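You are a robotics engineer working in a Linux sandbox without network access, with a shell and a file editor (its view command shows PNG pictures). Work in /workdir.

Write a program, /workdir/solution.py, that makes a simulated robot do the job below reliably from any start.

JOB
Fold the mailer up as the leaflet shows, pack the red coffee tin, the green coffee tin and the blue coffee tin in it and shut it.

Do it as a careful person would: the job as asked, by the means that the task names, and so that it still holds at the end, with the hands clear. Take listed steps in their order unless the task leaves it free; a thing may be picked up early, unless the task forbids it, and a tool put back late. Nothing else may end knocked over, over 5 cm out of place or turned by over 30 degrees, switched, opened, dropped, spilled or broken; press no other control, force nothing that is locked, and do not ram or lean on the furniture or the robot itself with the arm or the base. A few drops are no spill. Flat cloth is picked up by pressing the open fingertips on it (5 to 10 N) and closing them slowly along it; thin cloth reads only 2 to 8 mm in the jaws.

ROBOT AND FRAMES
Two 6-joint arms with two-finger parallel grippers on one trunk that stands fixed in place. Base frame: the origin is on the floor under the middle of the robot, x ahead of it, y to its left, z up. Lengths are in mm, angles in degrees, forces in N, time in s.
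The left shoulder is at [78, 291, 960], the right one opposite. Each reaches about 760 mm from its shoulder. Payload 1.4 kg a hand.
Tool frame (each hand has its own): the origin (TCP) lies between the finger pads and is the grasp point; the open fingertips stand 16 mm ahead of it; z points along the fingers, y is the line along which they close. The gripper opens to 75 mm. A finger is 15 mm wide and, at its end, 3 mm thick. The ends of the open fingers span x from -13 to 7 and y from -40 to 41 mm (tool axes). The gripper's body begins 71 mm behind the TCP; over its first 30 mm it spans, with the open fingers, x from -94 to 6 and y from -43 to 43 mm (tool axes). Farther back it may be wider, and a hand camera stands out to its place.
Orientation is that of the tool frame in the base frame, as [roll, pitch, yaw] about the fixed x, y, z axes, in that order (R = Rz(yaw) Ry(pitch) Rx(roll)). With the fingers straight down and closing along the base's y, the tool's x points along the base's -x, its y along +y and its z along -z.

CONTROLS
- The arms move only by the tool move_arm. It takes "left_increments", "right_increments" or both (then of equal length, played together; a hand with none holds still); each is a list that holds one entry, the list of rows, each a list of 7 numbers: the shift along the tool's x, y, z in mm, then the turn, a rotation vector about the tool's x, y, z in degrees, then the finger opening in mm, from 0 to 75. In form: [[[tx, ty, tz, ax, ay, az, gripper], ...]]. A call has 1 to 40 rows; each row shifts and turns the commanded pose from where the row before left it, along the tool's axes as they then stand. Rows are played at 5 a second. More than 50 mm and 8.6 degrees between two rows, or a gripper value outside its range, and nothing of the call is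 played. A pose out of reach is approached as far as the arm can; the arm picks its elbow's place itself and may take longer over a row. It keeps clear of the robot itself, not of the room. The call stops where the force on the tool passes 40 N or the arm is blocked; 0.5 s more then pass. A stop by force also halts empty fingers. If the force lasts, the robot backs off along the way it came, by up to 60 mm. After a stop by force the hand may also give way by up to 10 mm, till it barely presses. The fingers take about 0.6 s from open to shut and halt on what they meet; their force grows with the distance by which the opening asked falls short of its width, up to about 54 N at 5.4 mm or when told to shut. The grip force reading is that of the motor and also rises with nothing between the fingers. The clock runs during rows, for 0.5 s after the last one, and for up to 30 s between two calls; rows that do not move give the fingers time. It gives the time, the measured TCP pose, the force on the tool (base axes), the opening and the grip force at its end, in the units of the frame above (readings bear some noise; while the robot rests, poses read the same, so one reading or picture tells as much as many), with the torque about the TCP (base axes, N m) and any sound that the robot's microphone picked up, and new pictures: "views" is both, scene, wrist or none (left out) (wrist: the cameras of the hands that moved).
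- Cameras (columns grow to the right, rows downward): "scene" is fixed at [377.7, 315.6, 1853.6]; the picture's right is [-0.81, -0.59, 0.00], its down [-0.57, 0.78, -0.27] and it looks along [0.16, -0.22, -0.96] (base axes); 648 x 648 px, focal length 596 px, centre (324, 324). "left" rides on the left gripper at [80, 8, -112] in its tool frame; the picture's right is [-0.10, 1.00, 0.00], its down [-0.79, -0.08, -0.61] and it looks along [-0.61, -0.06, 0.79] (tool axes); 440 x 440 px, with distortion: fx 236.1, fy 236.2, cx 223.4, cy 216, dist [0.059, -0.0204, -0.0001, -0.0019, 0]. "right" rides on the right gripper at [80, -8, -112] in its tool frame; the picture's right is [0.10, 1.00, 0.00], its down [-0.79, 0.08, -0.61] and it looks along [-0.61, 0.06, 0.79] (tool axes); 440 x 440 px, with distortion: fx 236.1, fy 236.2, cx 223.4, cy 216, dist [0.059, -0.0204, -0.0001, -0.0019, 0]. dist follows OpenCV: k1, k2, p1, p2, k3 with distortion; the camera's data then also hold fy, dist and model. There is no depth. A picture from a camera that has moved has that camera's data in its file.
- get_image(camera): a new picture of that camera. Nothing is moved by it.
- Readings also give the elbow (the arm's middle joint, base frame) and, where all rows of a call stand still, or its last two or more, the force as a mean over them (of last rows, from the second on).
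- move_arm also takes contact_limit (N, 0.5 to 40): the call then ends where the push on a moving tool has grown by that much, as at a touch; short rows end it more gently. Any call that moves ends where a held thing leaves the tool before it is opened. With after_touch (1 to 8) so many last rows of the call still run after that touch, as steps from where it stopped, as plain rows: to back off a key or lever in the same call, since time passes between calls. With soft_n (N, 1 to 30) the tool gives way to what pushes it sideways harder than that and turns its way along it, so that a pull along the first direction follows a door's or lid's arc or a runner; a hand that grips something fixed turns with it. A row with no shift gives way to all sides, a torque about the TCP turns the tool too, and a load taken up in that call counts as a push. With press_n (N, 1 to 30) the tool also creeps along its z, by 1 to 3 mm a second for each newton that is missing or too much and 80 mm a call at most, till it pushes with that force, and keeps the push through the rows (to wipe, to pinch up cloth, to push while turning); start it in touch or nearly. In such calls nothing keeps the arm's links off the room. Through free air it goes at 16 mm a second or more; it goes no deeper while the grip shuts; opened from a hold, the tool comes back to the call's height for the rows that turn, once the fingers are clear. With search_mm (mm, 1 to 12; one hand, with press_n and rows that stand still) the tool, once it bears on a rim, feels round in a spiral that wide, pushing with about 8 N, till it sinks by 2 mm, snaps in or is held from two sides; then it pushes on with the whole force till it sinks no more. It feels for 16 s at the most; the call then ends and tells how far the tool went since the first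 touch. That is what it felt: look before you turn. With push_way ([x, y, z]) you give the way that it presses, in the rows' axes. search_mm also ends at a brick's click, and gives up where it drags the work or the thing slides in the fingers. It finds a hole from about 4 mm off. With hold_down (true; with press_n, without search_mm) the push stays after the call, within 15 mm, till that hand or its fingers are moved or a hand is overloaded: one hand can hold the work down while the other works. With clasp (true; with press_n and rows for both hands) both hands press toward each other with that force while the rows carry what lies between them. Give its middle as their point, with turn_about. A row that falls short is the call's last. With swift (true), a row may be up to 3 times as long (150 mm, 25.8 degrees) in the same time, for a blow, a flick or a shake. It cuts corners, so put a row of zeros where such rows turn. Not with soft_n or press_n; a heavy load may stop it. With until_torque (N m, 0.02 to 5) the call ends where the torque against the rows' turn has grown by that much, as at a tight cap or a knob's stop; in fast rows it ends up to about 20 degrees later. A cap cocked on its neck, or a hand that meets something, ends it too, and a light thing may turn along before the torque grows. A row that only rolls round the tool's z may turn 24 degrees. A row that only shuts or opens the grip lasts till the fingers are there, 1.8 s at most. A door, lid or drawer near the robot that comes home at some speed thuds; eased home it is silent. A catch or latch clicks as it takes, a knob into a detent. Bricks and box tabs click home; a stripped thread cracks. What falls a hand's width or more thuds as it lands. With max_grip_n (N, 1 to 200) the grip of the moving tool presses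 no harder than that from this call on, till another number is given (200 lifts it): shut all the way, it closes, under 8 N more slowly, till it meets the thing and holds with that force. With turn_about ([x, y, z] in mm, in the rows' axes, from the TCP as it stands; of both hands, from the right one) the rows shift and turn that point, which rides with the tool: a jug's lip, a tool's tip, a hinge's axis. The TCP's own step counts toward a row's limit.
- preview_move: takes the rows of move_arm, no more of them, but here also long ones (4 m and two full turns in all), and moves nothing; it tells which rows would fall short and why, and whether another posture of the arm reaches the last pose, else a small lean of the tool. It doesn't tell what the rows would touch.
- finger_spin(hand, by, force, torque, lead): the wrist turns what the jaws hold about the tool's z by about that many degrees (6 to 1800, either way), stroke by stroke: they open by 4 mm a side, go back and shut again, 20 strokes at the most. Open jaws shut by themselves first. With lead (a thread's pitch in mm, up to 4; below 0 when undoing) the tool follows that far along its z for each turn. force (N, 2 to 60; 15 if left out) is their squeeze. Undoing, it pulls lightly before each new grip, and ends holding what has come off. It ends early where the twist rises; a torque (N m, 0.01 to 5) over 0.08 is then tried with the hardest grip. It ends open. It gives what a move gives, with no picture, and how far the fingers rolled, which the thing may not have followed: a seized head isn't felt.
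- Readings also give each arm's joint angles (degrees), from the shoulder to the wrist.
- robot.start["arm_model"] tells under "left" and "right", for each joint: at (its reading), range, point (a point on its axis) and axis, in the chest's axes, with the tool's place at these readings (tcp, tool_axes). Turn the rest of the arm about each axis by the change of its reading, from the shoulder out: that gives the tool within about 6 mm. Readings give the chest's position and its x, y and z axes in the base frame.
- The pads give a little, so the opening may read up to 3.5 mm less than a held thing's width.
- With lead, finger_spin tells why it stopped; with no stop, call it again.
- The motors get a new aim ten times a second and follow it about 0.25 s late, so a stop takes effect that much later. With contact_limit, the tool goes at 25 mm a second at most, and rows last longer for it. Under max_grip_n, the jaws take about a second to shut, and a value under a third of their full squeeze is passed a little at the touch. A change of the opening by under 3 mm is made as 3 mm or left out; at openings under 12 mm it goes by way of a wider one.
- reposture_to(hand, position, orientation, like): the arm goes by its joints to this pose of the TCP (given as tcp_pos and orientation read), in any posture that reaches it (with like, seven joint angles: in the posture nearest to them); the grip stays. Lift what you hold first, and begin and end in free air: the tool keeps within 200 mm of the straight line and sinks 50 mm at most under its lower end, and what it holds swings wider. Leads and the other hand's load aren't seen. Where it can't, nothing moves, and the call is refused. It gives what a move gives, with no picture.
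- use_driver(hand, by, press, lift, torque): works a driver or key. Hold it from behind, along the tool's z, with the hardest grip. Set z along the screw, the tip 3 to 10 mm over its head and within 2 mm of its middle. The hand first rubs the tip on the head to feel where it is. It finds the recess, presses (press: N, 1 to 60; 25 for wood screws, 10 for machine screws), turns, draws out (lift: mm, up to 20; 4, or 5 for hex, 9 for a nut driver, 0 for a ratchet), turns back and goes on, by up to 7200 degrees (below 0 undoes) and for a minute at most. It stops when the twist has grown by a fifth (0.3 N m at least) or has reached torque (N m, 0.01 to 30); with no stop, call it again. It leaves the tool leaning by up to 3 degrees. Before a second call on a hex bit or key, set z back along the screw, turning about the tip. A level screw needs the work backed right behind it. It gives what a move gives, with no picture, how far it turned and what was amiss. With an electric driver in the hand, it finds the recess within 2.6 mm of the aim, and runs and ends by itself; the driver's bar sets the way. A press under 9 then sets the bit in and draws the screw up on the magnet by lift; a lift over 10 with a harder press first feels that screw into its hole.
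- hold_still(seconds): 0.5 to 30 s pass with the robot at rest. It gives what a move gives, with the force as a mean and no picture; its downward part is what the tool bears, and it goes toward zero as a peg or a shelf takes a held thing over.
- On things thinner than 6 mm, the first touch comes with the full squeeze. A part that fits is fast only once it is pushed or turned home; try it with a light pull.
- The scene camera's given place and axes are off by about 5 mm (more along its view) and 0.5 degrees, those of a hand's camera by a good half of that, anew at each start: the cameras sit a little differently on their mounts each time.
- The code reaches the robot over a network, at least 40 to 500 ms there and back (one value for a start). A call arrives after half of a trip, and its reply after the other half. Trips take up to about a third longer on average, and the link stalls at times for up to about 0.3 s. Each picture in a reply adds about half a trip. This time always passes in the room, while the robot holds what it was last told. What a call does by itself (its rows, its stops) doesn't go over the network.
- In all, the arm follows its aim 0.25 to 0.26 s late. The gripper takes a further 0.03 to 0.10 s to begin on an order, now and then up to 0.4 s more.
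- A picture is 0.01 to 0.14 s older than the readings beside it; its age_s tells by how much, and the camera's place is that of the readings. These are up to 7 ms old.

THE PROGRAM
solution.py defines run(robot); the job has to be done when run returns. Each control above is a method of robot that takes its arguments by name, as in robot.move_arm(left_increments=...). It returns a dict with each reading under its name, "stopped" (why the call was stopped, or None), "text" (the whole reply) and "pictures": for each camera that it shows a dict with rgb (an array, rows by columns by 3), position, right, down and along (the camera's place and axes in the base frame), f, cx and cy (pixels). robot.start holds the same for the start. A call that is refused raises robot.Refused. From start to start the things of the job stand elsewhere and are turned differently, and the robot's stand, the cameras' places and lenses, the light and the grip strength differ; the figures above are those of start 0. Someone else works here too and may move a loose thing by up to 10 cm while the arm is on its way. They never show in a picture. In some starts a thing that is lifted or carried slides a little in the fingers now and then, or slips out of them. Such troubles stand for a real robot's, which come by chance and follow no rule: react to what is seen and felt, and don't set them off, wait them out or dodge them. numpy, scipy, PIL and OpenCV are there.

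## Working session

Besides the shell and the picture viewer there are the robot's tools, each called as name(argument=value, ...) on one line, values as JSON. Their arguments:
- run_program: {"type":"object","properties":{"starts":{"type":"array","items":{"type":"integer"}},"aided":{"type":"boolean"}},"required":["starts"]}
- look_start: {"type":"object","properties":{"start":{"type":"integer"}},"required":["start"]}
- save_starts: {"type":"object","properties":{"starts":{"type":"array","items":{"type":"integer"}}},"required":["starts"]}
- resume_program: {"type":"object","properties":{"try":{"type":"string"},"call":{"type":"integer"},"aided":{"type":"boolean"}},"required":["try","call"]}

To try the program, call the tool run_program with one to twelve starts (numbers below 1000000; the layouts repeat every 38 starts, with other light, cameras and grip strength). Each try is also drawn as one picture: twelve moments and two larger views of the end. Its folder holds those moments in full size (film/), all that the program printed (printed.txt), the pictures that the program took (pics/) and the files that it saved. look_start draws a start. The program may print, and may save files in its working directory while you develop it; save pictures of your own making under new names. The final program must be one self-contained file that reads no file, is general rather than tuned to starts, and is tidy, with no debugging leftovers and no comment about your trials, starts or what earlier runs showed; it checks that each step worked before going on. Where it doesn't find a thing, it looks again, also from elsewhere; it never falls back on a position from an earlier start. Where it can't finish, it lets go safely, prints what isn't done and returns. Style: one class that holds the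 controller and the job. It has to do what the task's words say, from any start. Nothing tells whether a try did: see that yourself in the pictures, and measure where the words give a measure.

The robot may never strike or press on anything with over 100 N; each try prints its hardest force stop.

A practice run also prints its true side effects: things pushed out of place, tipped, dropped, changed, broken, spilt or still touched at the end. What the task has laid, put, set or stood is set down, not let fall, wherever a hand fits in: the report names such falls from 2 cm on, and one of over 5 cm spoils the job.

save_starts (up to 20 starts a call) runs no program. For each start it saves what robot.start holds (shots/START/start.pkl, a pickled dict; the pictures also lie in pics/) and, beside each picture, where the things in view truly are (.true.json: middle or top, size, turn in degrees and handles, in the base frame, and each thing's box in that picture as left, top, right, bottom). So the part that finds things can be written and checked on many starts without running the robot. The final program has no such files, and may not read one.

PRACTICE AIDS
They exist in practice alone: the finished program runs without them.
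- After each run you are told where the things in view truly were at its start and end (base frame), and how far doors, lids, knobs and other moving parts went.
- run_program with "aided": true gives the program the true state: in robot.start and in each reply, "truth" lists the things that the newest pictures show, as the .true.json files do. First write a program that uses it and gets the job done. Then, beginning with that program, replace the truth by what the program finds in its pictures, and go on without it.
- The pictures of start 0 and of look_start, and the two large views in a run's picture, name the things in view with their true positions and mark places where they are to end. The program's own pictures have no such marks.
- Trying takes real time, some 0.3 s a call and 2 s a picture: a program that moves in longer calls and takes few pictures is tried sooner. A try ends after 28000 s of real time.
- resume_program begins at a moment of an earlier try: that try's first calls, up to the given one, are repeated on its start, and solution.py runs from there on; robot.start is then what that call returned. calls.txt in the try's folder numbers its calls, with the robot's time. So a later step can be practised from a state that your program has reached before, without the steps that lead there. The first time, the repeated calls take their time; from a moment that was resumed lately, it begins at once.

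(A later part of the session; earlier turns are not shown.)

```bash
cd /workdir && cat p/f_*.py
```

```text
    # ------------------------------------------------------------ looking

    def snap(self, camera='scene'):
        return with_layers(self.robot.get_image(camera=camera)['pictures'][camera])

    def hand_camera(self, hand, picture):
        """The true pose of the hand's camera for a picture taken at the last reading."""
        return (tool_at(hand, self.true_joints(hand)) @ inv(self.reading(hand))
                @ camera_pose(picture) @ self.mounts[hand])

    def find_blank(self):
        """Finds the flat blank anywhere on the table, with the scene camera as it is given."""
        for azimuths in (PARKS, (70,), (20,)):
            self.park(azimuths)
            self.picture = self.snap()
            self.camera = camera_pose(self.picture)
            middle = on_table(400, 120, -90)
            self.place = middle @ search_place(self.picture, inv(middle) @ self.camera, {}, 300, range(-90, 91, 2), 3.)
            if self.fit_scene_camera() > 200:
                return
        raise LookupError('the mailer was not found')

    def fit_scene_camera(self):
        """Sets the scene camera by the flat blank, whose place is taken as known."""
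        view = inv(self.place) @ self.camera
        view = inv(search_place(self.picture, view, {}, 40, range(-4, 5))) @ view
        view, _, agree = fit_camera(self.picture, view, (10, 10, 10, .5, .5, .5))
        self.camera = self.place @ view
        return agree

    def viewpoints(self, hand, count=12):
        """Tool poses, as unlike each other as can be, from which the hand's camera sees the blank."""
        rng, found = np.random.default_rng(0), []
        for _ in range(4000):
            R = axes([*rng.normal(0, .5, 2), -1], rng.normal(size=3))
            sight = R @ unit([-.3, 0, .95])
            eye = [*rng.uniform(-70, 70, 2), 0] + 40 * Y - sight * rng.uniform(220, 360)
            T = pose(eye - R @ [80, 0, -112], R)
            if sight[2] < -.65 and 75 < T[2, 3] < 210 and self.reach(hand, self.place @ T) > 15:
                found.append(T)
        found = [T for T in found[:400] if self.keep_off(carry(self.place @ T, hand_points(hand, 75))).min() > 45
                 and carry(T, hand_points(hand, 75))[:, 2].min() > 60]
        q = np.array([joints(hand, self.place @ T) for T in found]) * [2, 1, 1, 1, 1, .6]
        chosen = [0]
        while len(chosen) < min(count, len(found)):
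            chosen.append(norm(q[:, None] - q[chosen], axis=-1).min(1).argmax())
        return [found[i] for i in sorted(chosen, key=lambda i: q[i, 5])]

    def study_blank(self, hand):
        """Pictures of the blank from the hand, each with the joint angles and the camera's mount."""
        shots = []
        for T in self.viewpoints(hand):
            try:
                self.travel({hand: T}, 75, 45, rest=1, views='wrist')
            except RuntimeError as trouble:
                print(f'looking at the blank: {trouble}')
                self.park()
                continue
            picture = with_layers(self.reply['pictures'][hand])
            shots.append((picture, self.true_joints(hand) - self.offsets[hand],
                          inv(self.reading(hand)) @ camera_pose(picture), self.width(hand)))
        return shots

    def fit_arms(self, shots):
        """Finds the joints' offsets, the cameras' mounts and the blank's place from such pictures."""
        spread = np.r_[20, 20, 3, [2, 2, 2, 2, 2, 4, 2, 2, 3, .3, .3, .3] * 2]
        x, fingers = np.zeros(27), []

        def parts(x, hand):
            own = x[3 + 12 * HANDS.index(hand):]
            return self.place @ pose([x[0], x[1], 0], rot(Z, x[2])), own[:6], motion(own[6:12])

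        def predicted(x, hand, q, mount):
            place, offsets, error = parts(x, hand)
            return inv(place) @ tool_at(hand, q + offsets) @ mount @ error

        for hand in HANDS:
            tips = []
            for picture, _, mount, width in shots[hand]:
                ends = np.array([[5.3, s * (width / 2 + 1.8), 12.4] for s in (1, -1)])
                pixels = [find_fingertip(picture, p) for p in project(picture, mount, ends)]
                if all(p is not None for p in pixels):
                    tips.append((picture, mount, ends, np.array(pixels)))
            fingers.append(tips)
        for rough in (True, False):
            seen = []
            for hand in HANDS:
                for picture, q, mount, _ in shots[hand]:
                    view = predicted(x, hand, q, mount)
                    if rough:
                        view = inv(search_place(picture, view, {}, 50, range(-9, 10))) @ view
                    view, covariance, agree = fit_camera(picture, view, (30, 30, 30, 8, 8, 8))
                    if agree > 100:
                        weight = np.linalg.cholesky(inv(2 * covariance + np.diag([.3] * 3 + [.01] * 3))).T
                        seen.append((hand, q, mount, view, weight))

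            def misfits(x):
                views = [w @ twist(inv(predicted(x, hand, q, mount)) @ view) for hand, q, mount, view, w in seen]
                ends = [np.median([(pixels - project(picture, mount @ parts(x, hand)[2], ends)).ravel()
                                   for picture, mount, ends, pixels in tips], 0) / .4
                        for hand, tips in zip(HANDS, fingers) if tips]
                return np.concatenate(views + ends + [x / spread])

            x = least_squares(misfits, x, x_scale=spread, loss='soft_l1', diff_step=None, max_nfev=25).x
        good = Counter(hand for hand, q, mount, view, _ in seen
                       if norm(carry(view @ inv(mount), TIP) - carry(predicted(x, hand, q, mount) @ inv(mount), TIP)) < 4)
        place = parts(x, 'left')[0]
        for hand in HANDS:
            _, offsets, self.mounts[hand] = parts(x, hand)
            self.target[hand] = tool_at(hand, joints(hand, self.target[hand]) + offsets - self.offsets[hand])
            self.offsets[hand] = offsets
        self.place = place
        return min(good[hand] for hand in HANDS)

    def calibrate(self):
        """Brings the arms and all three cameras into one frame, by looking at the flat blank."""
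        for _ in range(4):
            self.find_blank()
            self.leaflet = find_leaflet(self.picture, self.camera)
            self.find_tins(self.picture, self.camera)
            before, shots = place_of(self.place), {}
            for hand in HANDS:
                shots[hand] = self.study_blank(hand)
                self.park()
            self.look()
            if norm((place_of(self.place) - before) * [1, 1, 4]) < 3 and self.fit_arms(shots) >= 5:
                self.fit_scene_camera()
                self.leaflet = find_leaflet(self.picture, self.camera)
                self.nearest = self.place[0, 3] - 70
                return
        raise LookupError('the arms could not be calibrated')

    def find_tins(self, picture, camera):
        """Updates the tins that this picture shows, and finds their board while they stand in a row."""
        xs, ys = np.arange(180, 800, 1.5), np.arange(-560, 420, 1.5)
        lids = [lid for lid in find_lids(picture, camera, xs, ys, BOARD_HEIGHT + TIN_HEIGHT, 3) if lid[0] > .9]
        if len(lids) == 3 and not self.locked():
            places = np.array([place for _, place, _ in lids])
            _, extent, (along, across) = np.linalg.svd(places - places.mean(0))
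            if abs(extent[0] - 134) < 8 and extent[1] < 5 or self.board is None:
                self.board = np.array([places.mean(0) + a * along + b * across
                                       for a, b in ((145, 55), (145, -55), (-145, -55), (-145, 55))])
        named = []
        for _, place, (r, g, b) in sorted(lids, key=lambda lid: -np.ptp(lid[2])):
            likeness = {'red': r - g - .1, 'green': g - max(r, b) + .05, 'blue': b - g}
            colour = max((c for c in COLOURS if c not in named), key=likeness.get)
            named.append(colour)
            top = np.r_[place, TABLE + BOARD_HEIGHT + TIN_HEIGHT]
            inside = self.in_mailer(carry(inv(self.place), top))
            if self.board is None or outside(self.board, place) > 0:
                top += (top - camera[:3, 3]) * (BOARD_HEIGHT - 3 * inside) / (camera[2, 3] - top[2])
            self.tins.pop(colour, None)
            self.packed.pop(colour, None)
            if inside:
                self.packed[colour] = carry(inv(self.place), top)[:2]
            else:
                self.tins[colour] = top

    def search_tins(self, colour):
        """Looks over the table with the hands' cameras for a tin that the scene camera doesn't show."""
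        for hand in HANDS[::-1]:
            for azimuth in (15, -15, -45):
                T = tool_at(hand, np.array([-SIDE[hand] * azimuth, 15, 75, 85, 0, 0.]))
                self.travel({hand: inv(self.place) @ T}, 75, rest=1, views='wrist')
                picture = self.reply['pictures'][hand]
                self.find_tins(picture, self.hand_camera(hand, picture))
                if colour in self.tins:
                    return self.park()
                self.check(colour not in self.packed, f'the {colour} tin is in the mailer already')
            self.park()
        raise LookupError(f'the {colour} tin was not found')

    def tin_offset(self, hand, colour):
        """How far a tin stands from where it was thought, as the hand above it sees it."""
        picture, top = self.reply['pictures'][hand], self.tins[colour]
        ticks = np.arange(-62, 62.1, 1)
        (score, place, _), = find_lids(picture, self.hand_camera(hand, picture),
                                       top[0] + ticks, top[1] + ticks, top[2] - TABLE, 1)
        self.check(score > .7 and norm(place - top[:2]) < 22, f'the {colour} tin is not where it was')
        return np.r_[place - top[:2], 0] @ self.place[:3, :3]

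    def locked(self):
        return [hand for hand in HANDS if self.fold[f'{hand} inner'] > 85]

    def in_mailer(self, point):
        return len(self.locked()) == 2 and abs(point[0]) < 100 and abs(point[1]) < 66

    def expect(self, angles, doubt, others=()):
        """Notes what a step should leave of these creases, and the doubt about them and others."""
        self.fold.update(angles)
        self.doubt.update(dict.fromkeys(angles, doubt), **dict(others))

    def usual_doubt(self):
        """The creases that may have been nudged since the last look."""
        doubt = {'lid': 4} if self.locked() else {}
        for wall in ('front', 'back'):
            if self.fold[wall] > 30 and not self.locked():
                doubt[wall] = 6
            for hand in set(HANDS) - set(self.locked()):
                if self.fold[wall] > 30:
                    doubt[f'{hand} {wall} ear'] = 10
        return doubt

    def look(self):
        """Parks the arms and finds the mailer's place and creases, and the tins."""
        doubt = {name: d for name, d in {**self.usual_doubt(), **self.doubt}.items() if d}
        fits = []
        for azimuths, reach in ((PARKS, 120), ((70,), 240), ((20,), 240)):
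            self.park(azimuths)
            self.picture = self.snap()
            fits += [fit_mailer(self.picture, self.camera, self.place, {**self.fold, **other}, doubt, reach)
                     for other in [{}] + self.maybe]
            place, fold, agree, _ = max(fits, key=lambda fit: fit[3])
            if agree > .5:
                break
            doubt = {name: max(d, 20) for name, d in doubt.items()}
        if agree < .4:
            raise LookupError('the mailer was lost from sight')
        self.place, self.fold, self.doubt, self.maybe = place, fold, {}, []
        self.find_tins(self.picture, self.camera)

    def confirm(self):
        """Makes sure that the mailer still lies where it was last seen."""
        if self.rehearsal is None:
            picture, view = self.snap(), inv(self.place) @ self.camera
            moved = search_place(picture, view, self.fold, 110, range(-20, 21, 4))
            here, there = (np.nansum(support(picture, inv(T) @ view, self.fold, 3)) for T in (np.eye(4), moved))
            self.check(there < here + 30, 'the mailer has been moved')

    # ------------------------------------------------------------ where the mailer lies for each step

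    def rehearse(self):
        """Runs through the steps without moving, and notes each one's poses and the room it takes."""
        kept = {k: getattr(self, k).copy() for k in ('target', 'grip', 'fold', 'doubt', 'maybe', 'done')}
        self.fold = dict.fromkeys(self.fold, 0.)
        for name, act, _ in self.steps()[len(EDGES):]:
            self.rehearsal, points = [], [mark_points(panel_frames(self.fold))]
            if act.func == self.pack:
                self.travel({'right': pose([*SPOTS[act.args[0]], 100], along_jaws('right', 20, 0, 10))}, 68)
            else:
                act()
            for hand, start, end, grip in self.rehearsal:
                whole = twist(inv(start) @ end)
                points += [carry(start @ motion(whole * t), hand_points(hand, round(grip)))
                           for t in np.linspace(1, 0, 1 + int(norm(whole[:3]) / 12))]
            points = np.concatenate(points)
            points = points[np.argsort(points[:, 2])]
            points = points[np.unique(np.round(points[:, :2] / 10), axis=0, return_index=True)[1]]
            poses = {hand: np.array([r[2] for r in self.rehearsal if r[0] == hand]) for hand in HANDS}
            self.stages[name] = poses, points[points[:, 2] < 110]
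        self.__dict__.update(kept, rehearsal=None)

    def stage_margins(self, name, places):
        """For each place of the mailer, the least margin of the arms and of the room in this step."""
        poses, points = self.stages[name]
        frames = np.array([on_table(*p) for p in places])
        margins = np.min([self.reach(hand, frames[:, None] @ T).min(1) for hand, T in poses.items() if len(T)], 0)
        margins = np.minimum(margins, places[:, 0] - self.nearest + 25)
        for i in np.nonzero(margins > -15)[0]:
            margins[i] = min(margins[i], self.keep_off(carry(frames[i], points)).min())
        return margins

    def choose_station(self, name):
        """Where to move the mailer for this step, or None if it lies well enough."""
        here, order = place_of(self.place), list(self.stages)
        name = name if name in order else order[0]
        margin = self.stage_margins(name, here[None])[0]
        if margin >= 12:
            return None
        score = np.minimum(self.stage_margins(name, STATIONS), 28)
        if score.max() < margin + 7:
            return None
        near = np.nonzero(score > max(score.max() - 10, margin + 5))[0]
        value, last = score[near] - .02 * norm((STATIONS[near] - here) * [1, 1, 2], axis=1), score[near]
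        for later in order[order.index(name) + 1:][:7]:
            last = np.minimum(last, self.stage_margins(later, STATIONS[near]))
            value += .3 * np.clip(last, 0, 24)
        outline = mark_points(panel_frames(self.fold))

        def free(a, b):
            return min(self.keep_off(carry(on_table(*(a + (b - a) * t)), outline)).min() for t in np.linspace(0, 1, 8))

        enough = min(6, free(here, here) - 1)
        for station in STATIONS[near[np.argsort(-value)]]:
            if free(here, station) >= enough:
                return station
        detours = [here + [dx, dy, 0] for dy in (30, 60, 90) for dx in (0, -30)]
        best = STATIONS[near[value.argmax()]]
        return max(detours, key=lambda via: min(free(here, via), free(via, best), 10))
```

```bash
cd /workdir && sed -n 1,300p p/g_*.py
```

```text
    # ------------------------------------------------------------ holding and pushing the mailer

    def pin(self, hand, approach, R, force):
        """Sets the shut fingers on the last point of the approach and leans on it."""
        spot = tip_at(approach[-1], R)
        self.travel({hand: tip_at(approach[0], R)})
        self.confirm()
        self.go({hand: [tip_at(p, R) for p in approach[1:-1]] + [shift(0, 0, 11) @ spot]})
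        self.go({hand: [spot, Way(spot, 0, -force * Z)]}, step=4, rest=1)

    def unpin(self, hand, *shifts):
        T = self.aim(hand)
        self.go({hand: [T, shift(0, 0, 8) @ T]}, step=6)
        self.go({hand: [shift(*s) @ T for s in shifts]})

    def pin_floor(self, hand, out, force):
        x = SIDE[hand] * out
        self.pin(hand, [(x, -25, 130), (x, 0, 70), (x, 5, 3)], along_jaws(hand, 30, 15), force)

    def unpin_floor(self, hand):
        self.unpin(hand, (0, -5, 67), (0, -30, 127), (SIDE[hand] * 100, -45, 150))

    def pin_tin(self, hand):
        x, y = max((self.packed or SPOTS).values(), key=lambda spot: SIDE[hand] * spot[0])
        self.pin(hand, [(1.5 * x, -55, 130), (x, y - 8, 75), (x, y, 41)], along_jaws(hand, 30, 28), 22)

    def unpin_tin(self, hand):
        self.unpin(hand, (0, -8, 35), (SIDE[hand] * 30, -45, 90), (SIDE[hand] * 150, -50, 110))

    def drag(self, moves):
        """Takes the mailer through these moves with a fingertip on each flat side panel."""
        places = [self.place @ D for D in (moves[0], moves[len(moves) // 2], moves[-1])]

        def way(spot):
            return unit(carry(moves[-1], spot) - spot)

        def hold(hand, spot, turn, lean, spin):
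            azimuth = joints(hand, places[1] @ pose(spot, axes(-Z, X)))[0]
            T = tip_at(spot, leaning(azimuth - place_of(self.place)[2] + turn, lean, spin))
            room = min(self.room(hand, shift(0, 0, z) @ T, 0, 30, place)
                       for place, z in zip(places + places[::2], (0, 0, 0, 90, 90)))
            digging = max(dot(T[:3, 2], way(spot)), 0)
            return min(room, 18) - 30 * digging - .08 * lean - .03 * abs(turn) - .01 * abs(spin) - .03 * abs(spot[1]), T

        holds = {hand: max((hold(hand, np.array([SIDE[hand] * 145, y, 3.]), turn, lean, spin)
                            for y in (0, -45) for lean in (0, 12, 25, 38) for turn in (0, -40, 40)
                            for spin in (0, -60, 60)), key=lambda h: h[0])[1] for hand in HANDS}
        self.travel({hand: shift(0, 0, 90) @ T for hand, T in holds.items()})
        self.confirm()
        self.go({hand: [shift(0, 0, 11) @ T] for hand, T in holds.items()})
        self.go({hand: [T, Way(T, 0, -11 * Z)] for hand, T in holds.items()}, step=4, rest=1)
        push = {hand: 3 * way(carry(T, TIP)) - 11 * Z for hand, T in holds.items()}
        for D in moves[1:] + moves[-1:]:
            self.go({hand: [Way(D @ T, 0, push[hand])] for hand, T in holds.items()}, step=8, rest=1)
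            lag = {hand: (carry(D @ T, TIP) - carry(self.now(hand), TIP)) * [1, 1, 0] for hand, T in holds.items()}
            for hand in HANDS:
                change = .25 * lag[hand] + .6 * (self.load(hand)[0][2] - 11) * Z
                push[hand] = np.clip(push[hand] + change, [-12, -12, -20], [12, 12, -4])
            if max(map(norm, lag.values())) > 25:
                break
        ends = {hand: pose(-lag[hand]) @ D @ T for hand, T in holds.items()}
        self.go({hand: [Way(T, 0, -11 * Z), T, shift(0, 0, 12) @ T] for hand, T in ends.items()}, step=6)
        self.go({hand: [shift(0, 0, 90) @ T] for hand, T in ends.items()})
        return D

    def slide(self, moves):
        """Takes the mailer through these moves by its front wall."""
        places = [self.place @ D for D in (moves[0], moves[len(moves) // 2], moves[-1])]

        def hold(hand, out, lean):
            T = tip_at([SIDE[hand] * out, -66.5, 45], along_jaws(hand, lean))
            room = min(self.room(hand, shift(0, 0, z) @ T, 30, 35, place) for place in places for z in (0, 60))
            return min(room, 16) - .05 * abs(lean - 15) - .05 * abs(out), hand, T

        _, hand, T = max((hold(h, out, lean) for h in HANDS for out in (-45, 45, 65) for lean in (0, 15, 30, 45)),
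                         key=lambda h: h[0])
        aside = shift(0, -55 * cos(self.fold['front']), 0)
        self.travel({hand: shift(0, 0, 60) @ aside @ T}, 30)
        self.confirm()
        self.go({hand: [aside @ T, T]}, step=15, rest=1)
        self.go({hand: [Way(grip=0)]}, rest=4, max_grip_n=20)
        self.go({hand: [D @ T for D in moves]}, step=12, rest=2)
        T = moves[-1] @ T
        self.go({hand: [Way(T, 30), T, T, shift(0, 0, 60) @ T]}, step=20, max_grip_n=200)
        return moves[-1]

    def bring_to_station(self, name):
        """Moves the mailer to where the arms have reach and room for this step."""
        for _ in range(4):
            station = self.choose_station(name)
            if station is None:
                return
            here = place_of(self.place)
            count = 2 + int((norm((station - here)[:2]) + 2.5 * abs(station - here)[2]) / 25)
            moves = [inv(self.place) @ on_table(*(here + (station - here) * t)) for t in np.linspace(0, 1, count)]
            self.place = self.place @ (self.slide if self.fold['front'] > 70 else self.drag)(moves)
            self.look()

    # ------------------------------------------------------------ folding the tray

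    def lift_edge(self, name):
        """Bends a flat panel up a little: one finger pins its crease while the other rolls its edge up."""
        panel, roll = PANELS[name], 42
        out, axis = panel.out, np.cross(panel.out, Z)
        edge = np.array([*EDGES[name], 0.]) + (0, 9, -9)[self.attempt % 3] * axis
        length = dot(edge - panel.hinge, out)
        grip = length + (4, 7)[self.attempt % 2]

        def hold(hand, across, ahead):
            R = rot(axis, -6) @ axes(-across * sin(ahead) - Z * cos(ahead), across)
            inner = np.array([np.interp(ahead, [-10, -5, 5, 10], [-1, 2.5, 2.5, 6]),
                              -np.sign(R[:, 1] @ out) * grip / 2, 14])
            T = tip_at(edge + 7 * out, R, inner * [1, -1, 1])
            rolled = about(edge - grip * out, axis, roll + 6) @ shift(*-7 * out) @ T
            room = min(self.room(hand, A, grip, 45) for A in (T, shift(0, 0, 70) @ T, rolled, shift(0, 0, 40) @ rolled))
            return min(room, 12) - .2 * abs(ahead) + .001 * self.reach(hand, self.place @ T), hand, T, inner

        _, hand, T, inner = max((hold(h, across, ahead) for h in HANDS for across in (axis, -axis)
                                 for ahead in range(-30, 31, 5)), key=lambda h: h[0])
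        outer = inner * [1, -1, 1]
        self.travel({hand: shift(0, 0, 70) @ T}, grip)
        self.confirm()
        self.go({hand: [shift(0, 0, 10) @ T]}, rest=1)
        self.go({hand: [T, Way(T, grip, -6 * Z, outer), Way(shift(*-8 * out) @ T, grip, -6 * Z - 4 * out, outer)]},
                step=3, rest=1)
        for _ in range(4):
            T = self.now(hand)
            self.go({hand: [Way(about(carry(T, outer), axis, .8) @ T, grip, -22 * Z, inner)]}, step=5, rest=1)
            force, torque = self.load(hand)
            if 1000 * dot(torque, axis) < -grip / 7 * max(force[2], 1):
                break
        self.go({hand: [Way(grip=0)]}, rest=6, max_grip_n=11)
        self.check(self.width(hand) > length - 8, 'the edge was missed')
        inner = inner * [1, self.width(hand) / grip, 1]
        pivot = np.r_[carry(self.now(hand), inner)[:2], carry(self.aim(hand), inner)[2]]
        T = tip_at(pivot, self.now(hand)[:3, :3], inner)
        self.expect({name: 14}, 4)
        self.go({hand: [Way(about(pivot, axis, a) @ T, 0, -force * Z, inner)
                        for a, force in ((0, 24), (12, 24), (roll, 26))]}, turn=2.5)
        held, T = self.width(hand) > length - 10, self.aim(hand)
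        self.go({hand: [Way(T, 75), shift(0, 0, 6) @ T]}, step=12, rest=1, max_grip_n=200)
        self.go({hand: [shift(0, 0, 40) @ T]})
        self.check(held, 'the edge slipped from the fingers')
        self.done.add(name)

    def behind_back(self, angle, out, radius=None):
        """The left fingertip behind the back wall, or behind the lid that hangs on it."""
        radius = radius or np.interp(angle, [40, 90, 120, 143], [134, 150, 145, 120])
        R = across_jaws('left', np.interp(angle, [30, 90, 130], [52, 40, 30]),
                        np.interp(angle, [15, 45, 80], [25, 15, 0]), np.interp(angle, [90, 150], [0, 10]))
        return tip_at([-out, 66.5 + radius * cos(angle), 1.5 + radius * sin(angle)], R)

    def raise_back(self):
        """Gets a finger under the lid by its lifted wing and swings the back wall up."""
        low = np.array([2.5, 39, 14])

        def wedge(angle, out):
            R = rot(X, max(angle - 10, 0) / 2) @ across_jaws('left', 66, 22)
            return Way(tip_at([-out, 66.5 + 134 * cos(angle), 1.5 + 134 * sin(angle)], R, low), 75)

        flat = self.fold['back'] < 18
        self.done.discard('left wing')
        self.travel({'left': wedge(15, 180).pose if flat else self.behind_back(15, 180)}, 75 * flat)
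        self.pin('right', [(75, -25, 110), (75, -25, 3)], across_jaws('right', 50, 30), 22)
        self.expect({'back': 56}, 30, {'left wing': 6})
        if flat:
            self.go({'left': [wedge(4, 170), wedge(.6, 162)]}, step=8, rest=1)
            self.go({'left': [wedge(.6, 140), wedge(1, 115), wedge(5, 105), wedge(8, 95)]}, step=8)
            self.go({'left': [wedge(a, 95) for a in np.linspace(8, 78, 7)[1:]]}, step=12)
            self.go({'left': [wedge(55, 95), wedge(32, 100), wedge(28, 175)]}, step=15)
        self.go({'left': [Way(grip=0), self.behind_back(10, 175), self.behind_back(4, 165)]}, rest=1)
        sweep = [self.behind_back(a, 105 if a < 40 else 88) for a in np.linspace(4, 108, 10)]
        self.go({'left': sweep}, step=13, rest=1)
        self.go({'left': sweep[:2:-1] + [self.behind_back(38, 200)]}, step=20)
        self.unpin('right', (70, 0, 50))

    def crease_back(self):
        """Presses the back wall far over, so that it stays upright when let go."""
        start = min(self.fold['back'] - 17, 40)
        self.travel({'left': self.behind_back(start, 200)})
        self.pin('right', [(143, -35, 80), (143, -35, 3)], across_jaws('right', 45, 10), 24)
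        self.expect({'back': 84}, 20)
        self.expect({'lid': 1}, 0)
        self.expect({'left back ear': -31, 'right back ear': -31}, 15)
        self.go({'left': [self.behind_back(a, 88) for a in np.linspace(start, 143, 11)]}, step=14, rest=1)
        self.go({'left': [self.behind_back(a, 88, r) for a, r in ((146, 90), (143, 62), (140, 52))]}, step=12, rest=1)
        for a, force in ((150, 10), (160, 18), (163, 26)):
            push = force * np.array([0, -sin(a), cos(a)])
            self.go({'left': [Way(self.behind_back(a - 5, 88, 52), 0, push)]}, step=6, rest=2)
        self.go({'left': [self.behind_back(a, 88, 52) for a in np.linspace(150, 60, 9)]
                 + [self.behind_back(40, 88, 70), self.behind_back(40, 200, 75)]}, step=15)
        self.unpin('right', (60, 0, 110))

    def raise_front(self):
        """Lifts the front wall by its edge and presses it far over."""
        def arc(angle, radius, wall=0, inward=0, onward=0):
            T = tip_at([75, -66.5 - radius * cos(angle), 1.5 + radius * sin(angle)],
                       along_jaws('right', 25, np.interp(angle, [60, 120], [22, 10])))
            return Way(T, 0, rot(X, -wall) @ [0, inward, onward])

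        self.travel({'right': shift(0, 0, 100) @ arc(2, 75).pose})
        self.pin('left', [(-55, -5, 110), (-55, 20, 40), (-55, 22, 3)], along_jaws('left', 27, 16), 25)
        self.done.discard('front')
        self.expect({'front': 90}, 40)
        self.expect({'left front ear': -38, 'right front ear': -38}, 20)
        self.go({'right': [arc(8, 74), arc(2, 72)]}, step=20, rest=1)
        self.go({'right': [arc(2, 61), arc(2, 60, 13, 5)]}, step=5, rest=1)
        self.go({'right': [arc(12, 59, 22, 5, 3), arc(25, 57, 35, 4, 4.5)]}, step=5, rest=1)
        self.go({'right': [arc(40, 54, 48, 2, 4.5), arc(55, 51, 62, 1, 4.5), arc(70, 50, 75, 0, 4.5),
                           arc(85, 50, 90, 0, 4.5)] + [arc(a, 50, a, 0, 5) for a in (100, 115, 130)]}, step=8, rest=1)
        for a, force in ((145, 10), (155, 18), (163, 25)):
            self.go({'right': [arc(a - 3, 50, a, 0, force)]}, step=6, rest=2)
        self.go({'right': [arc(a, 50) for a in (150, 130, 110, 90, 70, 60)] + [shift(0, -10, 70) @ arc(60, 50).pose]},
                step=15)
        self.unpin('left', (0, -15, 70), (-30, -40, 130))

    def fold_ear(self, hand, wall):
        """Swings an ear far in, so that it stays square when let go."""
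        s, f = SIDE[hand], 1 if wall == 'back' else -1
        hinge, flat, inward = np.array([105 * s, 67.3 * f, 23.5]), s * X, -f * Y

        def arc(a):
            R = (across_jaws(hand, np.interp(a, [40, 160], [58, 50]), np.interp(a, [40, 160], [25, 52]))
                 if wall == 'back' else along_jaws(hand, 40, np.interp(a, [60, 160], [5, -12])))
            return tip_at(hinge + 42 * (flat * cos(a) + inward * sin(a)) + 4 * (flat * sin(a) - inward * cos(a)), R)

        path = ([(215, 0, 90), (205, 105, 45), (185, 120, 24), (140, 120, 24)] if wall == 'back' else
                [(140, -127, 100), (140, -127, 24)])
        path = [tip_at([s * x, y, z], arc(0)[:3, :3]) for x, y, z in path]
        self.travel({hand: path[0]})
        self.pin_floor(OTHER[hand], 40, 18)
        self.expect({f'{hand} {wall} ear': 86}, 40)
        self.go({hand: path[1:]})
        self.go({hand: [arc(a) for a in np.linspace(-32, 172, 13)]}, step=14, rest=1)
        self.go({hand: [arc(a) for a in np.linspace(172, 65, 5)[1:]] + [shift(s * 50, -f * 10, 70) @ arc(65)]}, step=20)
        self.unpin_floor(OTHER[hand])

    def square_wall(self, wall):
        """Nudges a wall upright again that its ears have pushed outward."""
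        f, x = (1, 92) if wall == 'back' else (-1, 50)
        R = across_jaws('right', 58) if wall == 'back' else along_jaws('right', 25, 15)
        path = [tip_at([x, f * (73.5 + 44 * cos(a)), 1.5 + 44 * sin(a)], R) for a in (60, 85, 105)]
        path = ([tip_at([205, 0, 110], R), tip_at([205, 100, 50], R)] if wall == 'back' else
                [shift(0, 0, 60) @ path[0]]) + path
        self.travel({'right': path[0]})
        self.pin_floor('left', 50, 18)
        self.expect({wall: 89}, 8)
        self.go({'right': path[1:] + path[-2::-1]}, step=15)
        self.unpin_floor('left')
        self.done.add(f'square {wall}')

    def flatten_wing(self, hand):
        """Pushes a lifted wing back into the plane of the upright lid."""
        def at(x, y):
            return tip_at([SIDE[hand] * x, y, 135], across_jaws(hand, 50, 0, 10))

        self.travel({hand: at(140, 5)})
        self.expect({f'{hand} wing': 0}, 10)
        self.go({hand: [at(140, 35), at(140, 60), at(138, 85)]}, step=12, rest=1)
        self.go({hand: [at(140, 40), at(160, 5)]}, step=20)

    def roll_side(self, hand):
        """Raises a side wall, rolls its inner wall over the ears and presses the tabs home."""
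        s = SIDE[hand]
        upper = np.sign(across_jaws(hand, 50)[2, 1])

        def tool(x, z, lean, pitch, at=TIP):
            return tip_at([s * x, -22, z], across_jaws(hand, lean) @ rot(Y, -pitch), at)

        def rise(a, radius, lean, pitch=0, inward=0, onward=0):
            return Way(tool(108.3 + radius * cos(a), 1.5 + radius * sin(a), lean, pitch), 0,
                       rot(Y, -s * (a + 8)) @ [-s * inward, 0, onward])

        def scoop(a):
            """The open jaws, with the lower finger under the outer wall."""
            return Way(tool(108.3 + 42 * cos(a) + 3 * sin(a), 1.5 + 42 * sin(a) - 3 * cos(a), 57, 15,
                            [2.5, -upper * 39, 13]), 75)

        def roll(a, radius=42, force=0):
            """One finger pushes the inner wall round while the other backs the outer wall."""
            x = 108.3 - 6.8 * sin(a / 2) - radius * sin(a) + 3 * cos(a)
            z = 64.6 + 6.8 * cos(a / 2) + radius * cos(a) + 3 * sin(a)
            low = np.interp(a, [90, 120, 150, 180], [42, 38, 28, 22.6])
            lean = min(angle_of(z - low, 111.5 - x), 55)
            grip = min(max((111.5 - x) / cos(lean), (z - 56) / sin(max(lean, 1))) - 2.8, 75)
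            at = np.array([2.5, upper * (grip / 2 + 1.4), 13])
            return Way(tool(x, z, lean, 22, at), grip, force * np.array([-s * max(cos(a), 0), 0, -sin(a)]), at)

        wall = self.fold[f'{hand} wall']
        entry = scoop(min(wall, 50) - 8).pose @ shift(0, 0, -75) if wall > 25 else rise(0, 142, 28).pose
        self.travel({hand: shift(0, 0, 70) @ entry})
        self.pin_floor(OTHER[hand], 35 if self.locked() else 50, 22)
        if self.locked() and self.fold[f'{hand} wing'] > 10:
            self.flatten_wing(hand)
            self.travel({hand: shift(0, 0, 70) @ entry})
        self.done -= {'square back', 'square front', f'{hand} inner'}
        self.expect({f'{hand} wall': 50, f'{hand} top': 20, f'{hand} inner': 20}, 20)
        self.maybe = [{f'{hand} {k}': a for k, a in state.items()} for state in
                      (LOCKED, {'wall': 50, 'top': 50, 'inner': 55}, {'wall': 0, 'top': 0, 'inner': 0})]
```

```bash
cd /workdir && sed -n 300,570p p/g_*.py; cat w/devtail.py; cat w/build.py
```

```text
                      (LOCKED, {'wall': 50, 'top': 50, 'inner': 55}, {'wall': 0, 'top': 0, 'inner': 0})]
        if wall > 25:
            self.go({hand: [Way(entry, 75)] + [scoop(a) for a in np.linspace(min(wall, 50) - 8, 88, 4)]}, step=12)
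        else:
            self.go({hand: [rise(4, 142, 28), rise(1, 140, 28)]}, step=15, rest=1)
            self.go({hand: [rise(1, 130, 28), rise(1, 129, 28, 0, 3)]}, step=5, rest=1)
            self.go({hand: [rise(8, 127, 30, 0, 3, 1), rise(16, 124, 36, 0, 3, 1.5), rise(28, 119, 44, 0, 2, 1.5)]},
                    step=7)
            self.go({hand: [rise(42, 112, 52), rise(55, 110, 54), rise(70, 108, 54, 8), rise(80, 102, 55, 16),
                            rise(88, 94, 55, 22, 0, 2)]}, step=14, rest=1)
        clicks, T = self.clicks, shift(0, 0, 8) @ roll(180).pose
        rocked = about(np.array([s * 111, 0, 30]), Y, s * 11) @ T
        for first in (45, 90, 90):
            self.go({hand: [roll(first, 20, 3)] + [roll(a, 14, 5) for a in range(first + 15, 91, 15)]}, step=5, rest=1)
            self.go({hand: [roll(a, 14, 5) for a in (105, 120, 130)]}, step=4, rest=1)
            self.go({hand: [roll(140, 24, 2), roll(150, 36), roll(160)]}, step=5, rest=1)
            self.go({hand: [Way(T, 0)]}, step=6, rest=5, max_grip_n=28)
            for _ in range(4):
                if self.width(hand) > 10.5:
                    self.go({hand: [rocked, rocked, rocked, T]}, turn=2.5, rest=2, max_grip_n=28)
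            self.go({hand: [T]}, rest=2, max_grip_n=14)
            for force in (20, 26):
                if self.clicks == clicks:
                    self.go({hand: [Way(T, 0, -force * Z)]}, step=4, rest=3)
            self.go({hand: [shift(0, 0, -4) @ T]}, step=4)
            if self.clicks > clicks or self.rehearsal is not None:
                self.expect({'front': 89.3, 'back': 89.3, **{f'{hand} {k}': a for k, a in LOCKED.items()}}, 0)
                self.maybe = []
                break
            self.go({hand: [roll(a) for a in (160, 140, 120, 100)]}, step=8, max_grip_n=200)
        self.go({hand: [Way(grip=75 if self.maybe else 34)]}, rest=1, max_grip_n=200)
        T = self.aim(hand)
        self.go({hand: [T @ shift(0, 0, -55), shift(s * 30, -25, 45) @ T @ shift(0, 0, -55)]}, step=20)
        self.unpin_floor(OTHER[hand])

    # ------------------------------------------------------------ packing

    def best_grasp(self, hand, middle, lean, turns, grip, colour):
        """The room and the pose of the best grasp of an upright tin, of those with these azimuths."""
        def rated(turn):
            T = pose(middle, leaning(turn, lean))
            room = min(self.room(hand, shift(0, 0, z) @ T, grip, 12, but=colour) for z in (0, 85))
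            return min(room, 12) - .02 * abs(turn - np.mean(turns)), T

        return max(map(rated, turns), key=lambda grasp: grasp[0])

    def plan_carry(self, colour):
        """The hand, and the poses at which it takes a tin and sets it down.

        A tin that is too far off to go straight into the mailer is first brought nearer.
        """
        middle = carry(inv(self.place), self.tins[colour]) - (TIN_HEIGHT / 2 - 7) * Z
        hand = 'right' if middle[0] > -60 else 'left'

        def on_table_at(middle, lean):
            ahead = joints(hand, self.place @ pose(middle, axes(-Z, X)))[0] - place_of(self.place)[2]
            return self.best_grasp(hand, middle, lean, ahead + np.arange(-60, 61, 15), 75, colour)

        def inside(lean):
            return self.best_grasp(hand, [*SPOTS[colour], TIN_HEIGHT / 2 + 9], lean,
                                   90 + 90 * SIDE[hand] + np.arange(-20, 21, 5), 68, colour)

        takes = [(lean, *on_table_at(middle, lean)) for lean in range(0, 51, 5)]
        plans = [(min(room, there) - .05 * lean, take, put)
                 for lean, room, take in takes if room > 0 and lean <= 35 for there, put in [inside(lean)]]
        room, take, put = max(plans, key=lambda plan: plan[0], default=(-1, None, None))
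        if room > 1:
            return hand, take, put
        lean, room, take = max(takes, key=lambda t: t[1] - .15 * t[0])
        self.check(room > -3, f'the {colour} tin is out of reach')
        spots = [np.array([x, self.place[1, 3] - SIDE[hand] * y, TABLE]) for y in range(210, 391, 30)
                 for x in np.arange(self.nearest + 70, 500, 30)]
        grasps = [on_table_at(carry(inv(self.place), p) + (TIN_HEIGHT / 2 + 6) * Z, lean)
                  for p in spots if self.keep_off(p) > TIN_RADIUS + 15]
        self.check(grasps, 'there is no room to set the tin down')
        return hand, take, max(grasps, key=lambda grasp: grasp[0] - .005 * norm(grasp[1][:2, 3]))[1]

    def pack(self, colour):
        """Carries a tin into the mailer, or nearer to it."""
        if colour not in self.tins:
            self.search_tins(colour)
        hand, take, put = self.plan_carry(colour)
        aside = SIDE[hand] * max(240, SIDE[hand] * take[0, 3])
        way = [pose([aside, np.clip(take[1, 3], -25, 150), 115], take[:3, :3]),
               pose([SIDE[hand] * 210, -25, 115], put[:3, :3]), pose([put[0, 3], -25, 115], put[:3, :3])]
        inward = self.in_mailer(put[:3, 3])
        self.travel({hand: shift(0, 0, 40) @ way[0]}, 75)
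        self.travel({hand: shift(0, 0, 70) @ take}, 75, rest=1, views='wrist')
        take = pose(self.tin_offset(hand, colour)) @ take
        self.go({hand: [shift(0, 0, 70) @ take, shift(0, 0, 25) @ take, take]}, step=15, rest=2)
        self.go({hand: [Way(grip=0)]}, rest=6, max_grip_n=30)
        self.check(abs(self.width(hand) - 2 * TIN_RADIUS) < 6, f'the {colour} tin was missed')
        del self.tins[colour]
        self.go({hand: [shift(0, 0, 33) @ take, shift(0, 0, 80) @ take]}, step=15, holding=True)
        self.go({hand: (way if inward else []) + [shift(0, 0, 75) @ put]}, by_joints=True, holding=True)
        self.check(self.width(hand) > 2 * TIN_RADIUS - 8, f'the {colour} tin was lost')
        self.go({hand: [shift(0, 0, 14) @ put, shift(0, 0, 5) @ put]}, step=15, rest=1, holding=True)
        self.go({hand: [put]}, step=3, rest=2, holding=True)
        self.check(self.width(hand) > 2 * TIN_RADIUS - 8, f'the {colour} tin was lost')
        if inward:
            self.packed[colour] = self.now(hand)[:2, 3]
        self.go({hand: [Way(grip=68)]}, rest=3, max_grip_n=200)
        self.go({hand: [shift(0, 0, 65) @ put] + (way[:0:-1] if inward else [])})

    # ------------------------------------------------------------ shutting

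    def lid_frame(self, angle=None):
        """What takes a point of the upright lid to its place at this angle, or as the lid stands."""
        return about(np.array([0, 66.5, 64.5]), X, self.fold['lid'] if angle is None else angle)

    def fold_wing(self, hand):
        """Takes a wing by its faces and turns it in, then pushes it far over."""
        s, lid = SIDE[hand], self.lid_frame()
        hinge, finger = np.array([97.2 * s, 67.5, 132]), np.sign(along_jaws(hand, 0)[1, 1])
        start = np.clip(self.fold[f'{hand} wing'], 0, 70)

        def out(a):
            return np.array([s * cos(a), -sin(a), 0])

        def held(a):
            return lid @ tip_at(hinge + 30 * out(a), along_jaws(hand, 58, 0, a))

        def pushed(a, force=3.5):
            grip = np.interp(a, [75, 100], [10, 30])
            at = np.array([2.5, finger * (grip / 2 + 1.4), 14])
            spot = hinge + np.interp(a, [75, 105], [32, 42]) * out(a) + 3 * out(a - 90) + [0, np.interp(a, [100, 160], [0, 6]), -4]
            return Way(lid @ tip_at(spot, along_jaws(hand, 58, 0, np.interp(a, [75, 130], [70, 80])), at),
                       grip, force * out(a + 90), at)

        self.travel({hand: held(start) @ shift(0, 0, -50)}, 50)
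        self.pin_tin(OTHER[hand])
        self.expect({f'{hand} wing': 91}, 35)
        self.go({hand: [held(start)]}, step=20, rest=1)
        self.go({hand: [Way(grip=0)]}, rest=5, max_grip_n=20)
        self.go({hand: [held(a) for a in np.linspace(start, 70, 8)]}, rest=1)
        self.go({hand: [pushed(a) for a in np.linspace(80, 172, 12)]}, step=10, rest=2, max_grip_n=200)
        last = pushed(100).pose
        self.go({hand: [pushed(a, 0) for a in np.linspace(154, 100, 4)]
                 + [shift(s * 12, -8, 0) @ last, shift(s * 25, -55, 25) @ last]}, step=20)
        self.travel({hand: tip_at([s * 215, -65, 150], along_jaws(hand, 20))})
        self.unpin_tin(OTHER[hand])

    def fold_tuck(self):
        """Takes the tuck flap by its faces and rolls it over."""
        hinge, lid, start = np.array([0, 66.5, 191.5]), self.fold['lid'], np.clip(self.fold['tuck'], 0, 50)
        upright = tip_at(hinge + [62, 0, 30], axes([-cos(35), 0, -sin(35)], -Z))

        def held(tuck, lid):
            return self.lid_frame(lid) @ about(hinge, X, tuck) @ upright

        self.travel({'right': held(start, lid) @ shift(0, 0, -70)}, 50)
        self.pin_tin('left')
        self.expect({'tuck': 50}, 25, {'lid': 8})
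        self.go({'right': [held(start, lid)]}, step=20, rest=1)
        self.go({'right': [Way(grip=0)]}, rest=5, max_grip_n=25)
        self.go({'right': [held(start + (70 - start) * t, lid * (1 - t)) for t in np.linspace(.1, 1, 10)]
                 + [held(85, -5), held(95, -12), held(103, -18)]}, rest=1)
        self.go({'right': [held(90, -10), held(70, 0), held(52, 3)]}, rest=1)
        self.go({'right': [Way(grip=36), Way(grip=36), held(52, 3) @ shift(0, 0, -55)]}, max_grip_n=200)
        self.unpin_tin('left')

    def shut_lid(self):
        """Bends the tuck flap in with one finger, brings the lid down with the other and presses it home."""
        hinge, finger = np.array([35, 66.5, 64.5]), np.sign(along_jaws('right', 0)[1, 1])

        def out(a):
            return np.array([0, -sin(a), cos(a)])

        def wedged(lid, tuck, ahead, gap, force=0, off=3):
            spot = hinge + 127 * out(lid) + 45 * out(lid + tuck) + off * out(lid + tuck - 90)
            grip = (3 + gap - dot(spot - hinge, out(lid - 90))) / cos(lid - ahead) - 2.8
            at = np.array([2.5, -finger * (grip / 2 + 1.4), 14])
            return Way(tip_at(spot, along_jaws('right', 20, ahead), at), grip, -force * out(lid), at)

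        def pressed(lid, ahead=5, grip=75, force=0):
            at = np.array([2.5, finger * (grip / 2 + 1.4), 14])
            return Way(tip_at(hinge + 96 * out(lid) + 3 * out(lid - 90), along_jaws('right', 20, ahead), at),
                       grip, force * out(lid + 90), at)

        first = wedged(1, 50, 14, 14, 0, 22)
        self.travel({'right': shift(70, 0, 10) @ first.pose}, first.grip)
        self.pin_tin('left')
        self.expect({'lid': 90, 'tuck': 90}, 40)
        self.go({'right': [first]})
        self.go({'right': [wedged(1, 50, 12, 14), wedged(4, 56, 11, 12, 3), wedged(8, 72, 9, 10, 5),
                           wedged(12, 92, 7, 7, 5), wedged(15, 106, 5, 3, 5), wedged(17, 119, 3, -1, 5)]}, step=6, rest=1)
        self.unpin_tin('left')
        for angles, force in (((28, 40), 4), ((50, 58), 3), ((63, 68), 2)):
            self.go({'right': [wedged(a, 119, a - 14, -1, force) for a in angles]}, step=5.5, turn=4, rest=1)
        self.go({'right': [pressed(70, 40, 44, 3), pressed(72, 25, 52, 4), pressed(74, force=4)]}, step=5, turn=4, rest=1)
        self.go({'right': [pressed(a, force=5) for a in (78, 84, 88)]}, step=5, rest=1)
        self.go({'right': [pressed(89, force=14)]}, step=5, rest=3)
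        self.go({'right': [pressed(89), pressed(80), pressed(50), shift(120, 0, 60) @ pressed(50).pose]}, step=8)

    # ------------------------------------------------------------ the job

    def steps(self):
        """The steps in their order, each with how it is done and how it is seen to be done."""
        steps = []

        def add(name, is_done, *act):
            steps.append((name, partial(*act), is_done))

        def past(crease, least):
            return lambda: self.fold[crease] > least

        def lifted(name):
            corners = carry(panel_frames(self.fold)[NAMES.index(name)], PANELS[name].outline)
            return name in self.done or corners[:, 2].max() > 25

        def squared(wall):
            return self.locked() or f'square {wall}' in self.done and self.fold[wall] > 84

        for name in EDGES:
            add(f'lift the {name} edge', partial(lifted, name), self.lift_edge, name)
        add('raise the back wall', past('back', 42), self.raise_back)
        add('crease the back wall', past('back', 68), self.crease_back)
        add('raise the front wall', past('front', 68), self.raise_front)
        for hand in HANDS[::-1]:
            for wall in ('back', 'front'):
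                add(f'fold the {hand} {wall} ear', past(f'{hand} {wall} ear', 62), self.fold_ear, hand, wall)
        for wall in ('back', 'front'):
            add(f'square the {wall} wall', partial(squared, wall), self.square_wall, wall)
        for hand in HANDS[::-1]:
            add(f'lock the {hand} side', past(f'{hand} inner', 85), self.roll_side, hand)
        for colour in COLOURS:
            add(f'pack the {colour} tin', lambda colour=colour: colour in self.packed, self.pack, colour)
        for hand in HANDS:
            add(f'fold the {hand} wing', past(f'{hand} wing', 80), self.fold_wing, hand)
        add('fold the tuck flap', past('tuck', 35), self.fold_tuck)
        add('shut the lid', past('lid', 85), self.shut_lid)
        return steps

    def undone(self):
        return [(name, act) for name, act, is_done in self.steps() if not is_done()]

    def see_to(self, name, act):
        """Makes one attempt at a step, and looks at what has come of it."""
        self.attempt = self.attempts[name]
        self.attempts[name] += 1
        if self.attempt == TRIES:
            raise LookupError(f'could not {name}')
        try:
            self.bring_to_station(name)
            act()
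        except RuntimeError as trouble:
            print(f'{name}: {trouble}')
            self.let_go()
            if self.fold['back'] > 30:
                self.doubt = {'lid': 3, 'tuck': 3, 'left wing': 6, 'right wing': 4, **self.doubt}
        self.look()

    def work(self):
        try:
            self.calibrate()
            self.rehearse()
            while self.undone():
                self.see_to(*self.undone()[0])
            print('The mailer is folded, packed and shut.')
        except (LookupError, RuntimeError, self.robot.Refused) as trouble:
            self.let_go()
            print(f'Stopped: {trouble}. Not done: {", ".join(name for name, _ in self.undone())}.')


def run(robot):
    Packer(robot).work()


# ---------------------------------------------------------------- development only
import pickle, sys, time, traceback, builtins
np.set_printoptions(formatter={'float':lambda x:f'{x:.0f}' if abs(x)>=10 else f'{x:.1f}'},linewidth=250)
def long_name(n): return n[7:].replace('outer wall','wall').replace('wall top','top').replace('inner wall','inner').replace('front wall','front').replace('back wall','back').replace('tuck flap','tuck').replace('lid wing','wing')
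def short(k): return {'front':'FW','back':'BW','lid':'L','tuck':'TF'}.get(k) or k[0].upper()+{'front ear':'FE','back ear':'BE','wall':'OW','top':'WT','inner':'IW','wing':'WG'}[k.split(' ',1)[1]]
class Proxy:
    def __init__(s,r): s.r=r; s.start=r.start; s.Refused=r.Refused; s.n=0; s.last=r.start
    def __getattr__(s,k):
        f=getattr(s.r,k)
        def call(**kw):
            s.last=f(**kw); s.n+=1; return s.last
        return call
class Quit(Exception): pass
class Dev(Packer):
    def __init__(s,robot):
        super().__init__(Proxy(robot)); s.f=open('log.txt','w'); s.true={}; s.shown={}; s.M=None; s.gauge=np.eye(4); s.states={}; s.name='cal'; s.skip=[]; s.looks=[]; s.depth=0; s.ttins=[]
        if RESUME:
            st=pickle.loads(RESUME); s.robot.n=st.pop('n'); s.__dict__.update(st); s.reply=dict(s.reply); s.resumed=True
    def p(s,*a): print(*a,file=s.f,flush=True)
    def keep(s):
        st={k:v for k,v in s.__dict__.items() if k not in('robot','f','states','picture','stages','looks','reply','depth','resumed')}
        st['reply']={k:v for k,v in s.reply.items() if k not in('pictures','arm_model','truth')}; st['n']=s.robot.n
        s.states[s.robot.n]=pickle.dumps(st); pickle.dump(s.states,open('states.pkl','wb'))
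    def truth(s):
        o=[]
        for t in s.robot.last.get('truth') or []:
            if t['name']=='mailer':
                s.M=on_table(*t['centre'][:2],t['yaw']); d=place_of(inv(s.place)@s.gauge@s.M); o.append(f'@{d[0]:.0f},{d[1]:.0f},{d[2]:.0f}'+(f",tilt{t['tilt']}" if t['tilt'] else ''))
            elif 'now' in t and t['name'].startswith('mailer'):
                k=long_name(t['name']); s.true[k]=t['now']
                if abs(t['now']-s.shown.get(k,0))>1.5: o.append(f"{short(k)}={t['now']:.0f}"); s.shown[k]=t['now']
        if s.robot.last.get('truth'): s.ttins=[t for t in s.robot.last['truth'] if t['name']=='coffee tin']
        return ' '.join(sorted(o))
    def go(s,plan,*a,**kw):
        if s.rehearsal is not None: return super().go(plan,*a,**kw)
        fr=sys._getframe(1); tag=fr.f_code.co_name; quiet=tag in('travel','unpin')
        if tag in WATCH and 'views' not in kw: kw['views']='scene'
        err=None; c=s.clicks; aims={}
        try: super().go(plan,*a,**kw)
        except RuntimeError as e: err=e
        if err or not quiet or s.reply['stopped']:
            for h,ways in plan.items():
                at=ways[-1].at if isinstance(ways[-1],Way) else TIP; T,A=s.now(h),s.aim(h)
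                s.p(f' {s.robot.n} {tag}:{fr.f_lineno-fr.f_code.co_firstlineno}',h[0],carry(T,at),'e',carry(T,at)-carry(A,at),'F',s.load(h)[0],f'w{s.width(h):.0f}',s.reply.get('heard') or '','|',s.truth())
        if err: s.p('  !!',[l[:260] for l in s.reply['text'].split('\n') if 'reach' in l or 'stop' in l]); raise err
    def fit_arms(s,shots):
        if SHOTS: pickle.dump(({h:[({k:v for k,v in p.items() if k!='layers'},*r) for p,*r in shots[h]] for h in HANDS},s.place,s.camera,{k:v for k,v in s.picture.items() if k!='layers'}),open('shots.pkl','wb'))
        t=time.process_time(); before=s.place; n=super().fit_arms(shots)
        s.p('# arms good',n,'L',s.offsets['left'],'R',s.offsets['right'],'mounts',twist(s.mounts['left']),twist(s.mounts['right']),'place',place_of(inv(before)@s.place),f'cpu {time.process_time()-t:.0f}')
        if s.M is not None: s.gauge=s.place@inv(s.M); s.p('# gauge',place_of(inv(s.M)@s.place))
        return n
    def calibrate(s):
        if not getattr(s,'resumed',0): super().calibrate(); s.p('# tins',s.tins,'leaflet',s.leaflet is not None); s.keep()
    def look(s):
        global fit_mailer
        plain=fit_mailer; seen=[]; was=dict(s.fold); asked=set(s.doubt); before=s.place; t=time.process_time()
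        def spy(*a):
            r=plain(*a); seen.append(r); s.looks.append((s.robot.n,{k:v for k,v in a[0].items() if k!='layers'},a[1:],s.robot.last.get('truth'),s.gauge)); return r
        fit_mailer=spy
        try: super().look()
        finally:
            fit_mailer=plain; tr=s.truth()
            if SHOTS: pickle.dump(s.looks,open('looks.pkl','wb'))
            errs=[k for k in s.fold if abs(s.fold[k]-was[k])>.5 or k in asked]
            wrong=[f'{short(k)}:{s.fold[k]:.0f}/{s.true[k]:.0f}' for k in s.true if abs(s.fold[k]-s.true[k])>5]
            s.p(f'# {s.robot.n} look t={s.reply["time_s"]:.0f}',place_of(s.place),'moved',place_of(inv(before)@s.place),'agree',' '.join(f'{r[2]:.2f}/{r[3]:.0f}' for r in seen),*([f'{short(k)}={s.fold[k]:.0f}' for k in errs] if not s.true else []),'|',tr,'WRONG' if wrong else '',*wrong,f'cpu {time.process_time()-t:.0f}')
        if s.name.startswith('pack'): s.p('#   tins',s.tins,s.packed,[(carry(inv(s.place)@s.gauge,t['centre']),t['tilt']) for t in s.ttins])
        s.keep()
    def confirm(s):
        try: super().confirm()
        finally:
            if s.rehearsal is None:
                tr=s.truth()
                if tr and not tr.startswith(('@0,0','@-0,0','@0,-0','@-0,-0')): s.p('  confirm',tr)
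    def tin_offset(s,h,c):
        d=super().tin_offset(h,c); s.truth(); s.p('  tin offset',d,'seen',carry(inv(s.place),s.tins[c])+d,[carry(inv(s.place)@s.gauge,t['centre']) for t in s.ttins]); return d
    def plan_carry(s,c):
        h,take,put=super().plan_carry(c); s.p(f'  plan {h} lean {np.degrees(np.arccos(-take[2,2])):.0f}',take[:3,3],put[:3,3],f'room {s.room(h,take,75,12,but=c):.0f} {s.room(h,put,68,12,but=c):.0f}'); return h,take,put
    def choose_station(s,name):
        st=super().choose_station(name)
        if st is not None: s.p('  station',st)
        return st
    def check(s,fine,trouble):
        if not fine and s.rehearsal is None: s.p('  !! check:',trouble)
        super().check(fine,trouble)
    def see_to(s,name,act):
        if UNTIL and UNTIL in name: raise Quit
        s.name=name; s.p('==',name); super().see_to(name,act)
def run(robot):
    global print
    d=Dev(robot); say=builtins.print
    def print(*a,**k):
        if 'file' in k: say(*a,**k)
        elif str(a[0]).startswith(('The mailer is','Stopped','Trace')): say(str(a[0])[:90],file=d.f,flush=True); say(str(a[0])[:90])
    try: d.work()
    except Quit: pass
    except Exception: d.p(traceback.format_exc()); print(traceback.format_exc()[-600:])
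    d.p('# end',d.robot.n,d.name)
"""build.py [final] [until=..] [watch=a,b] [shots=1] [resume=try@call]"""
import sys,glob,pickle
o=dict(a.split('=') for a in sys.argv[1:] if '=' in a)
src=''.join(open(f).read() for f in sorted(glob.glob('/workdir/p/[a-g]_*.py')))
if 'final' not in sys.argv:
    res=None
    if 'resume' in o:
        t,c=o['resume'].split('@'); res=pickle.load(open(glob.glob(f'/workdir/runs/{t}*/states.pkl')[0],'rb'))[int(c)]
    src+=f"\nRESUME={res!r}\nUNTIL={o.get('until')!r}\nWATCH={o.get('watch','').split(',')!r}\nSHOTS={int(o.get('shots',1))}\n"+open('/workdir/w/devtail.py').read()
compile(src,'solution.py','exec'); open('/workdir/solution.py','w').write(src)
```

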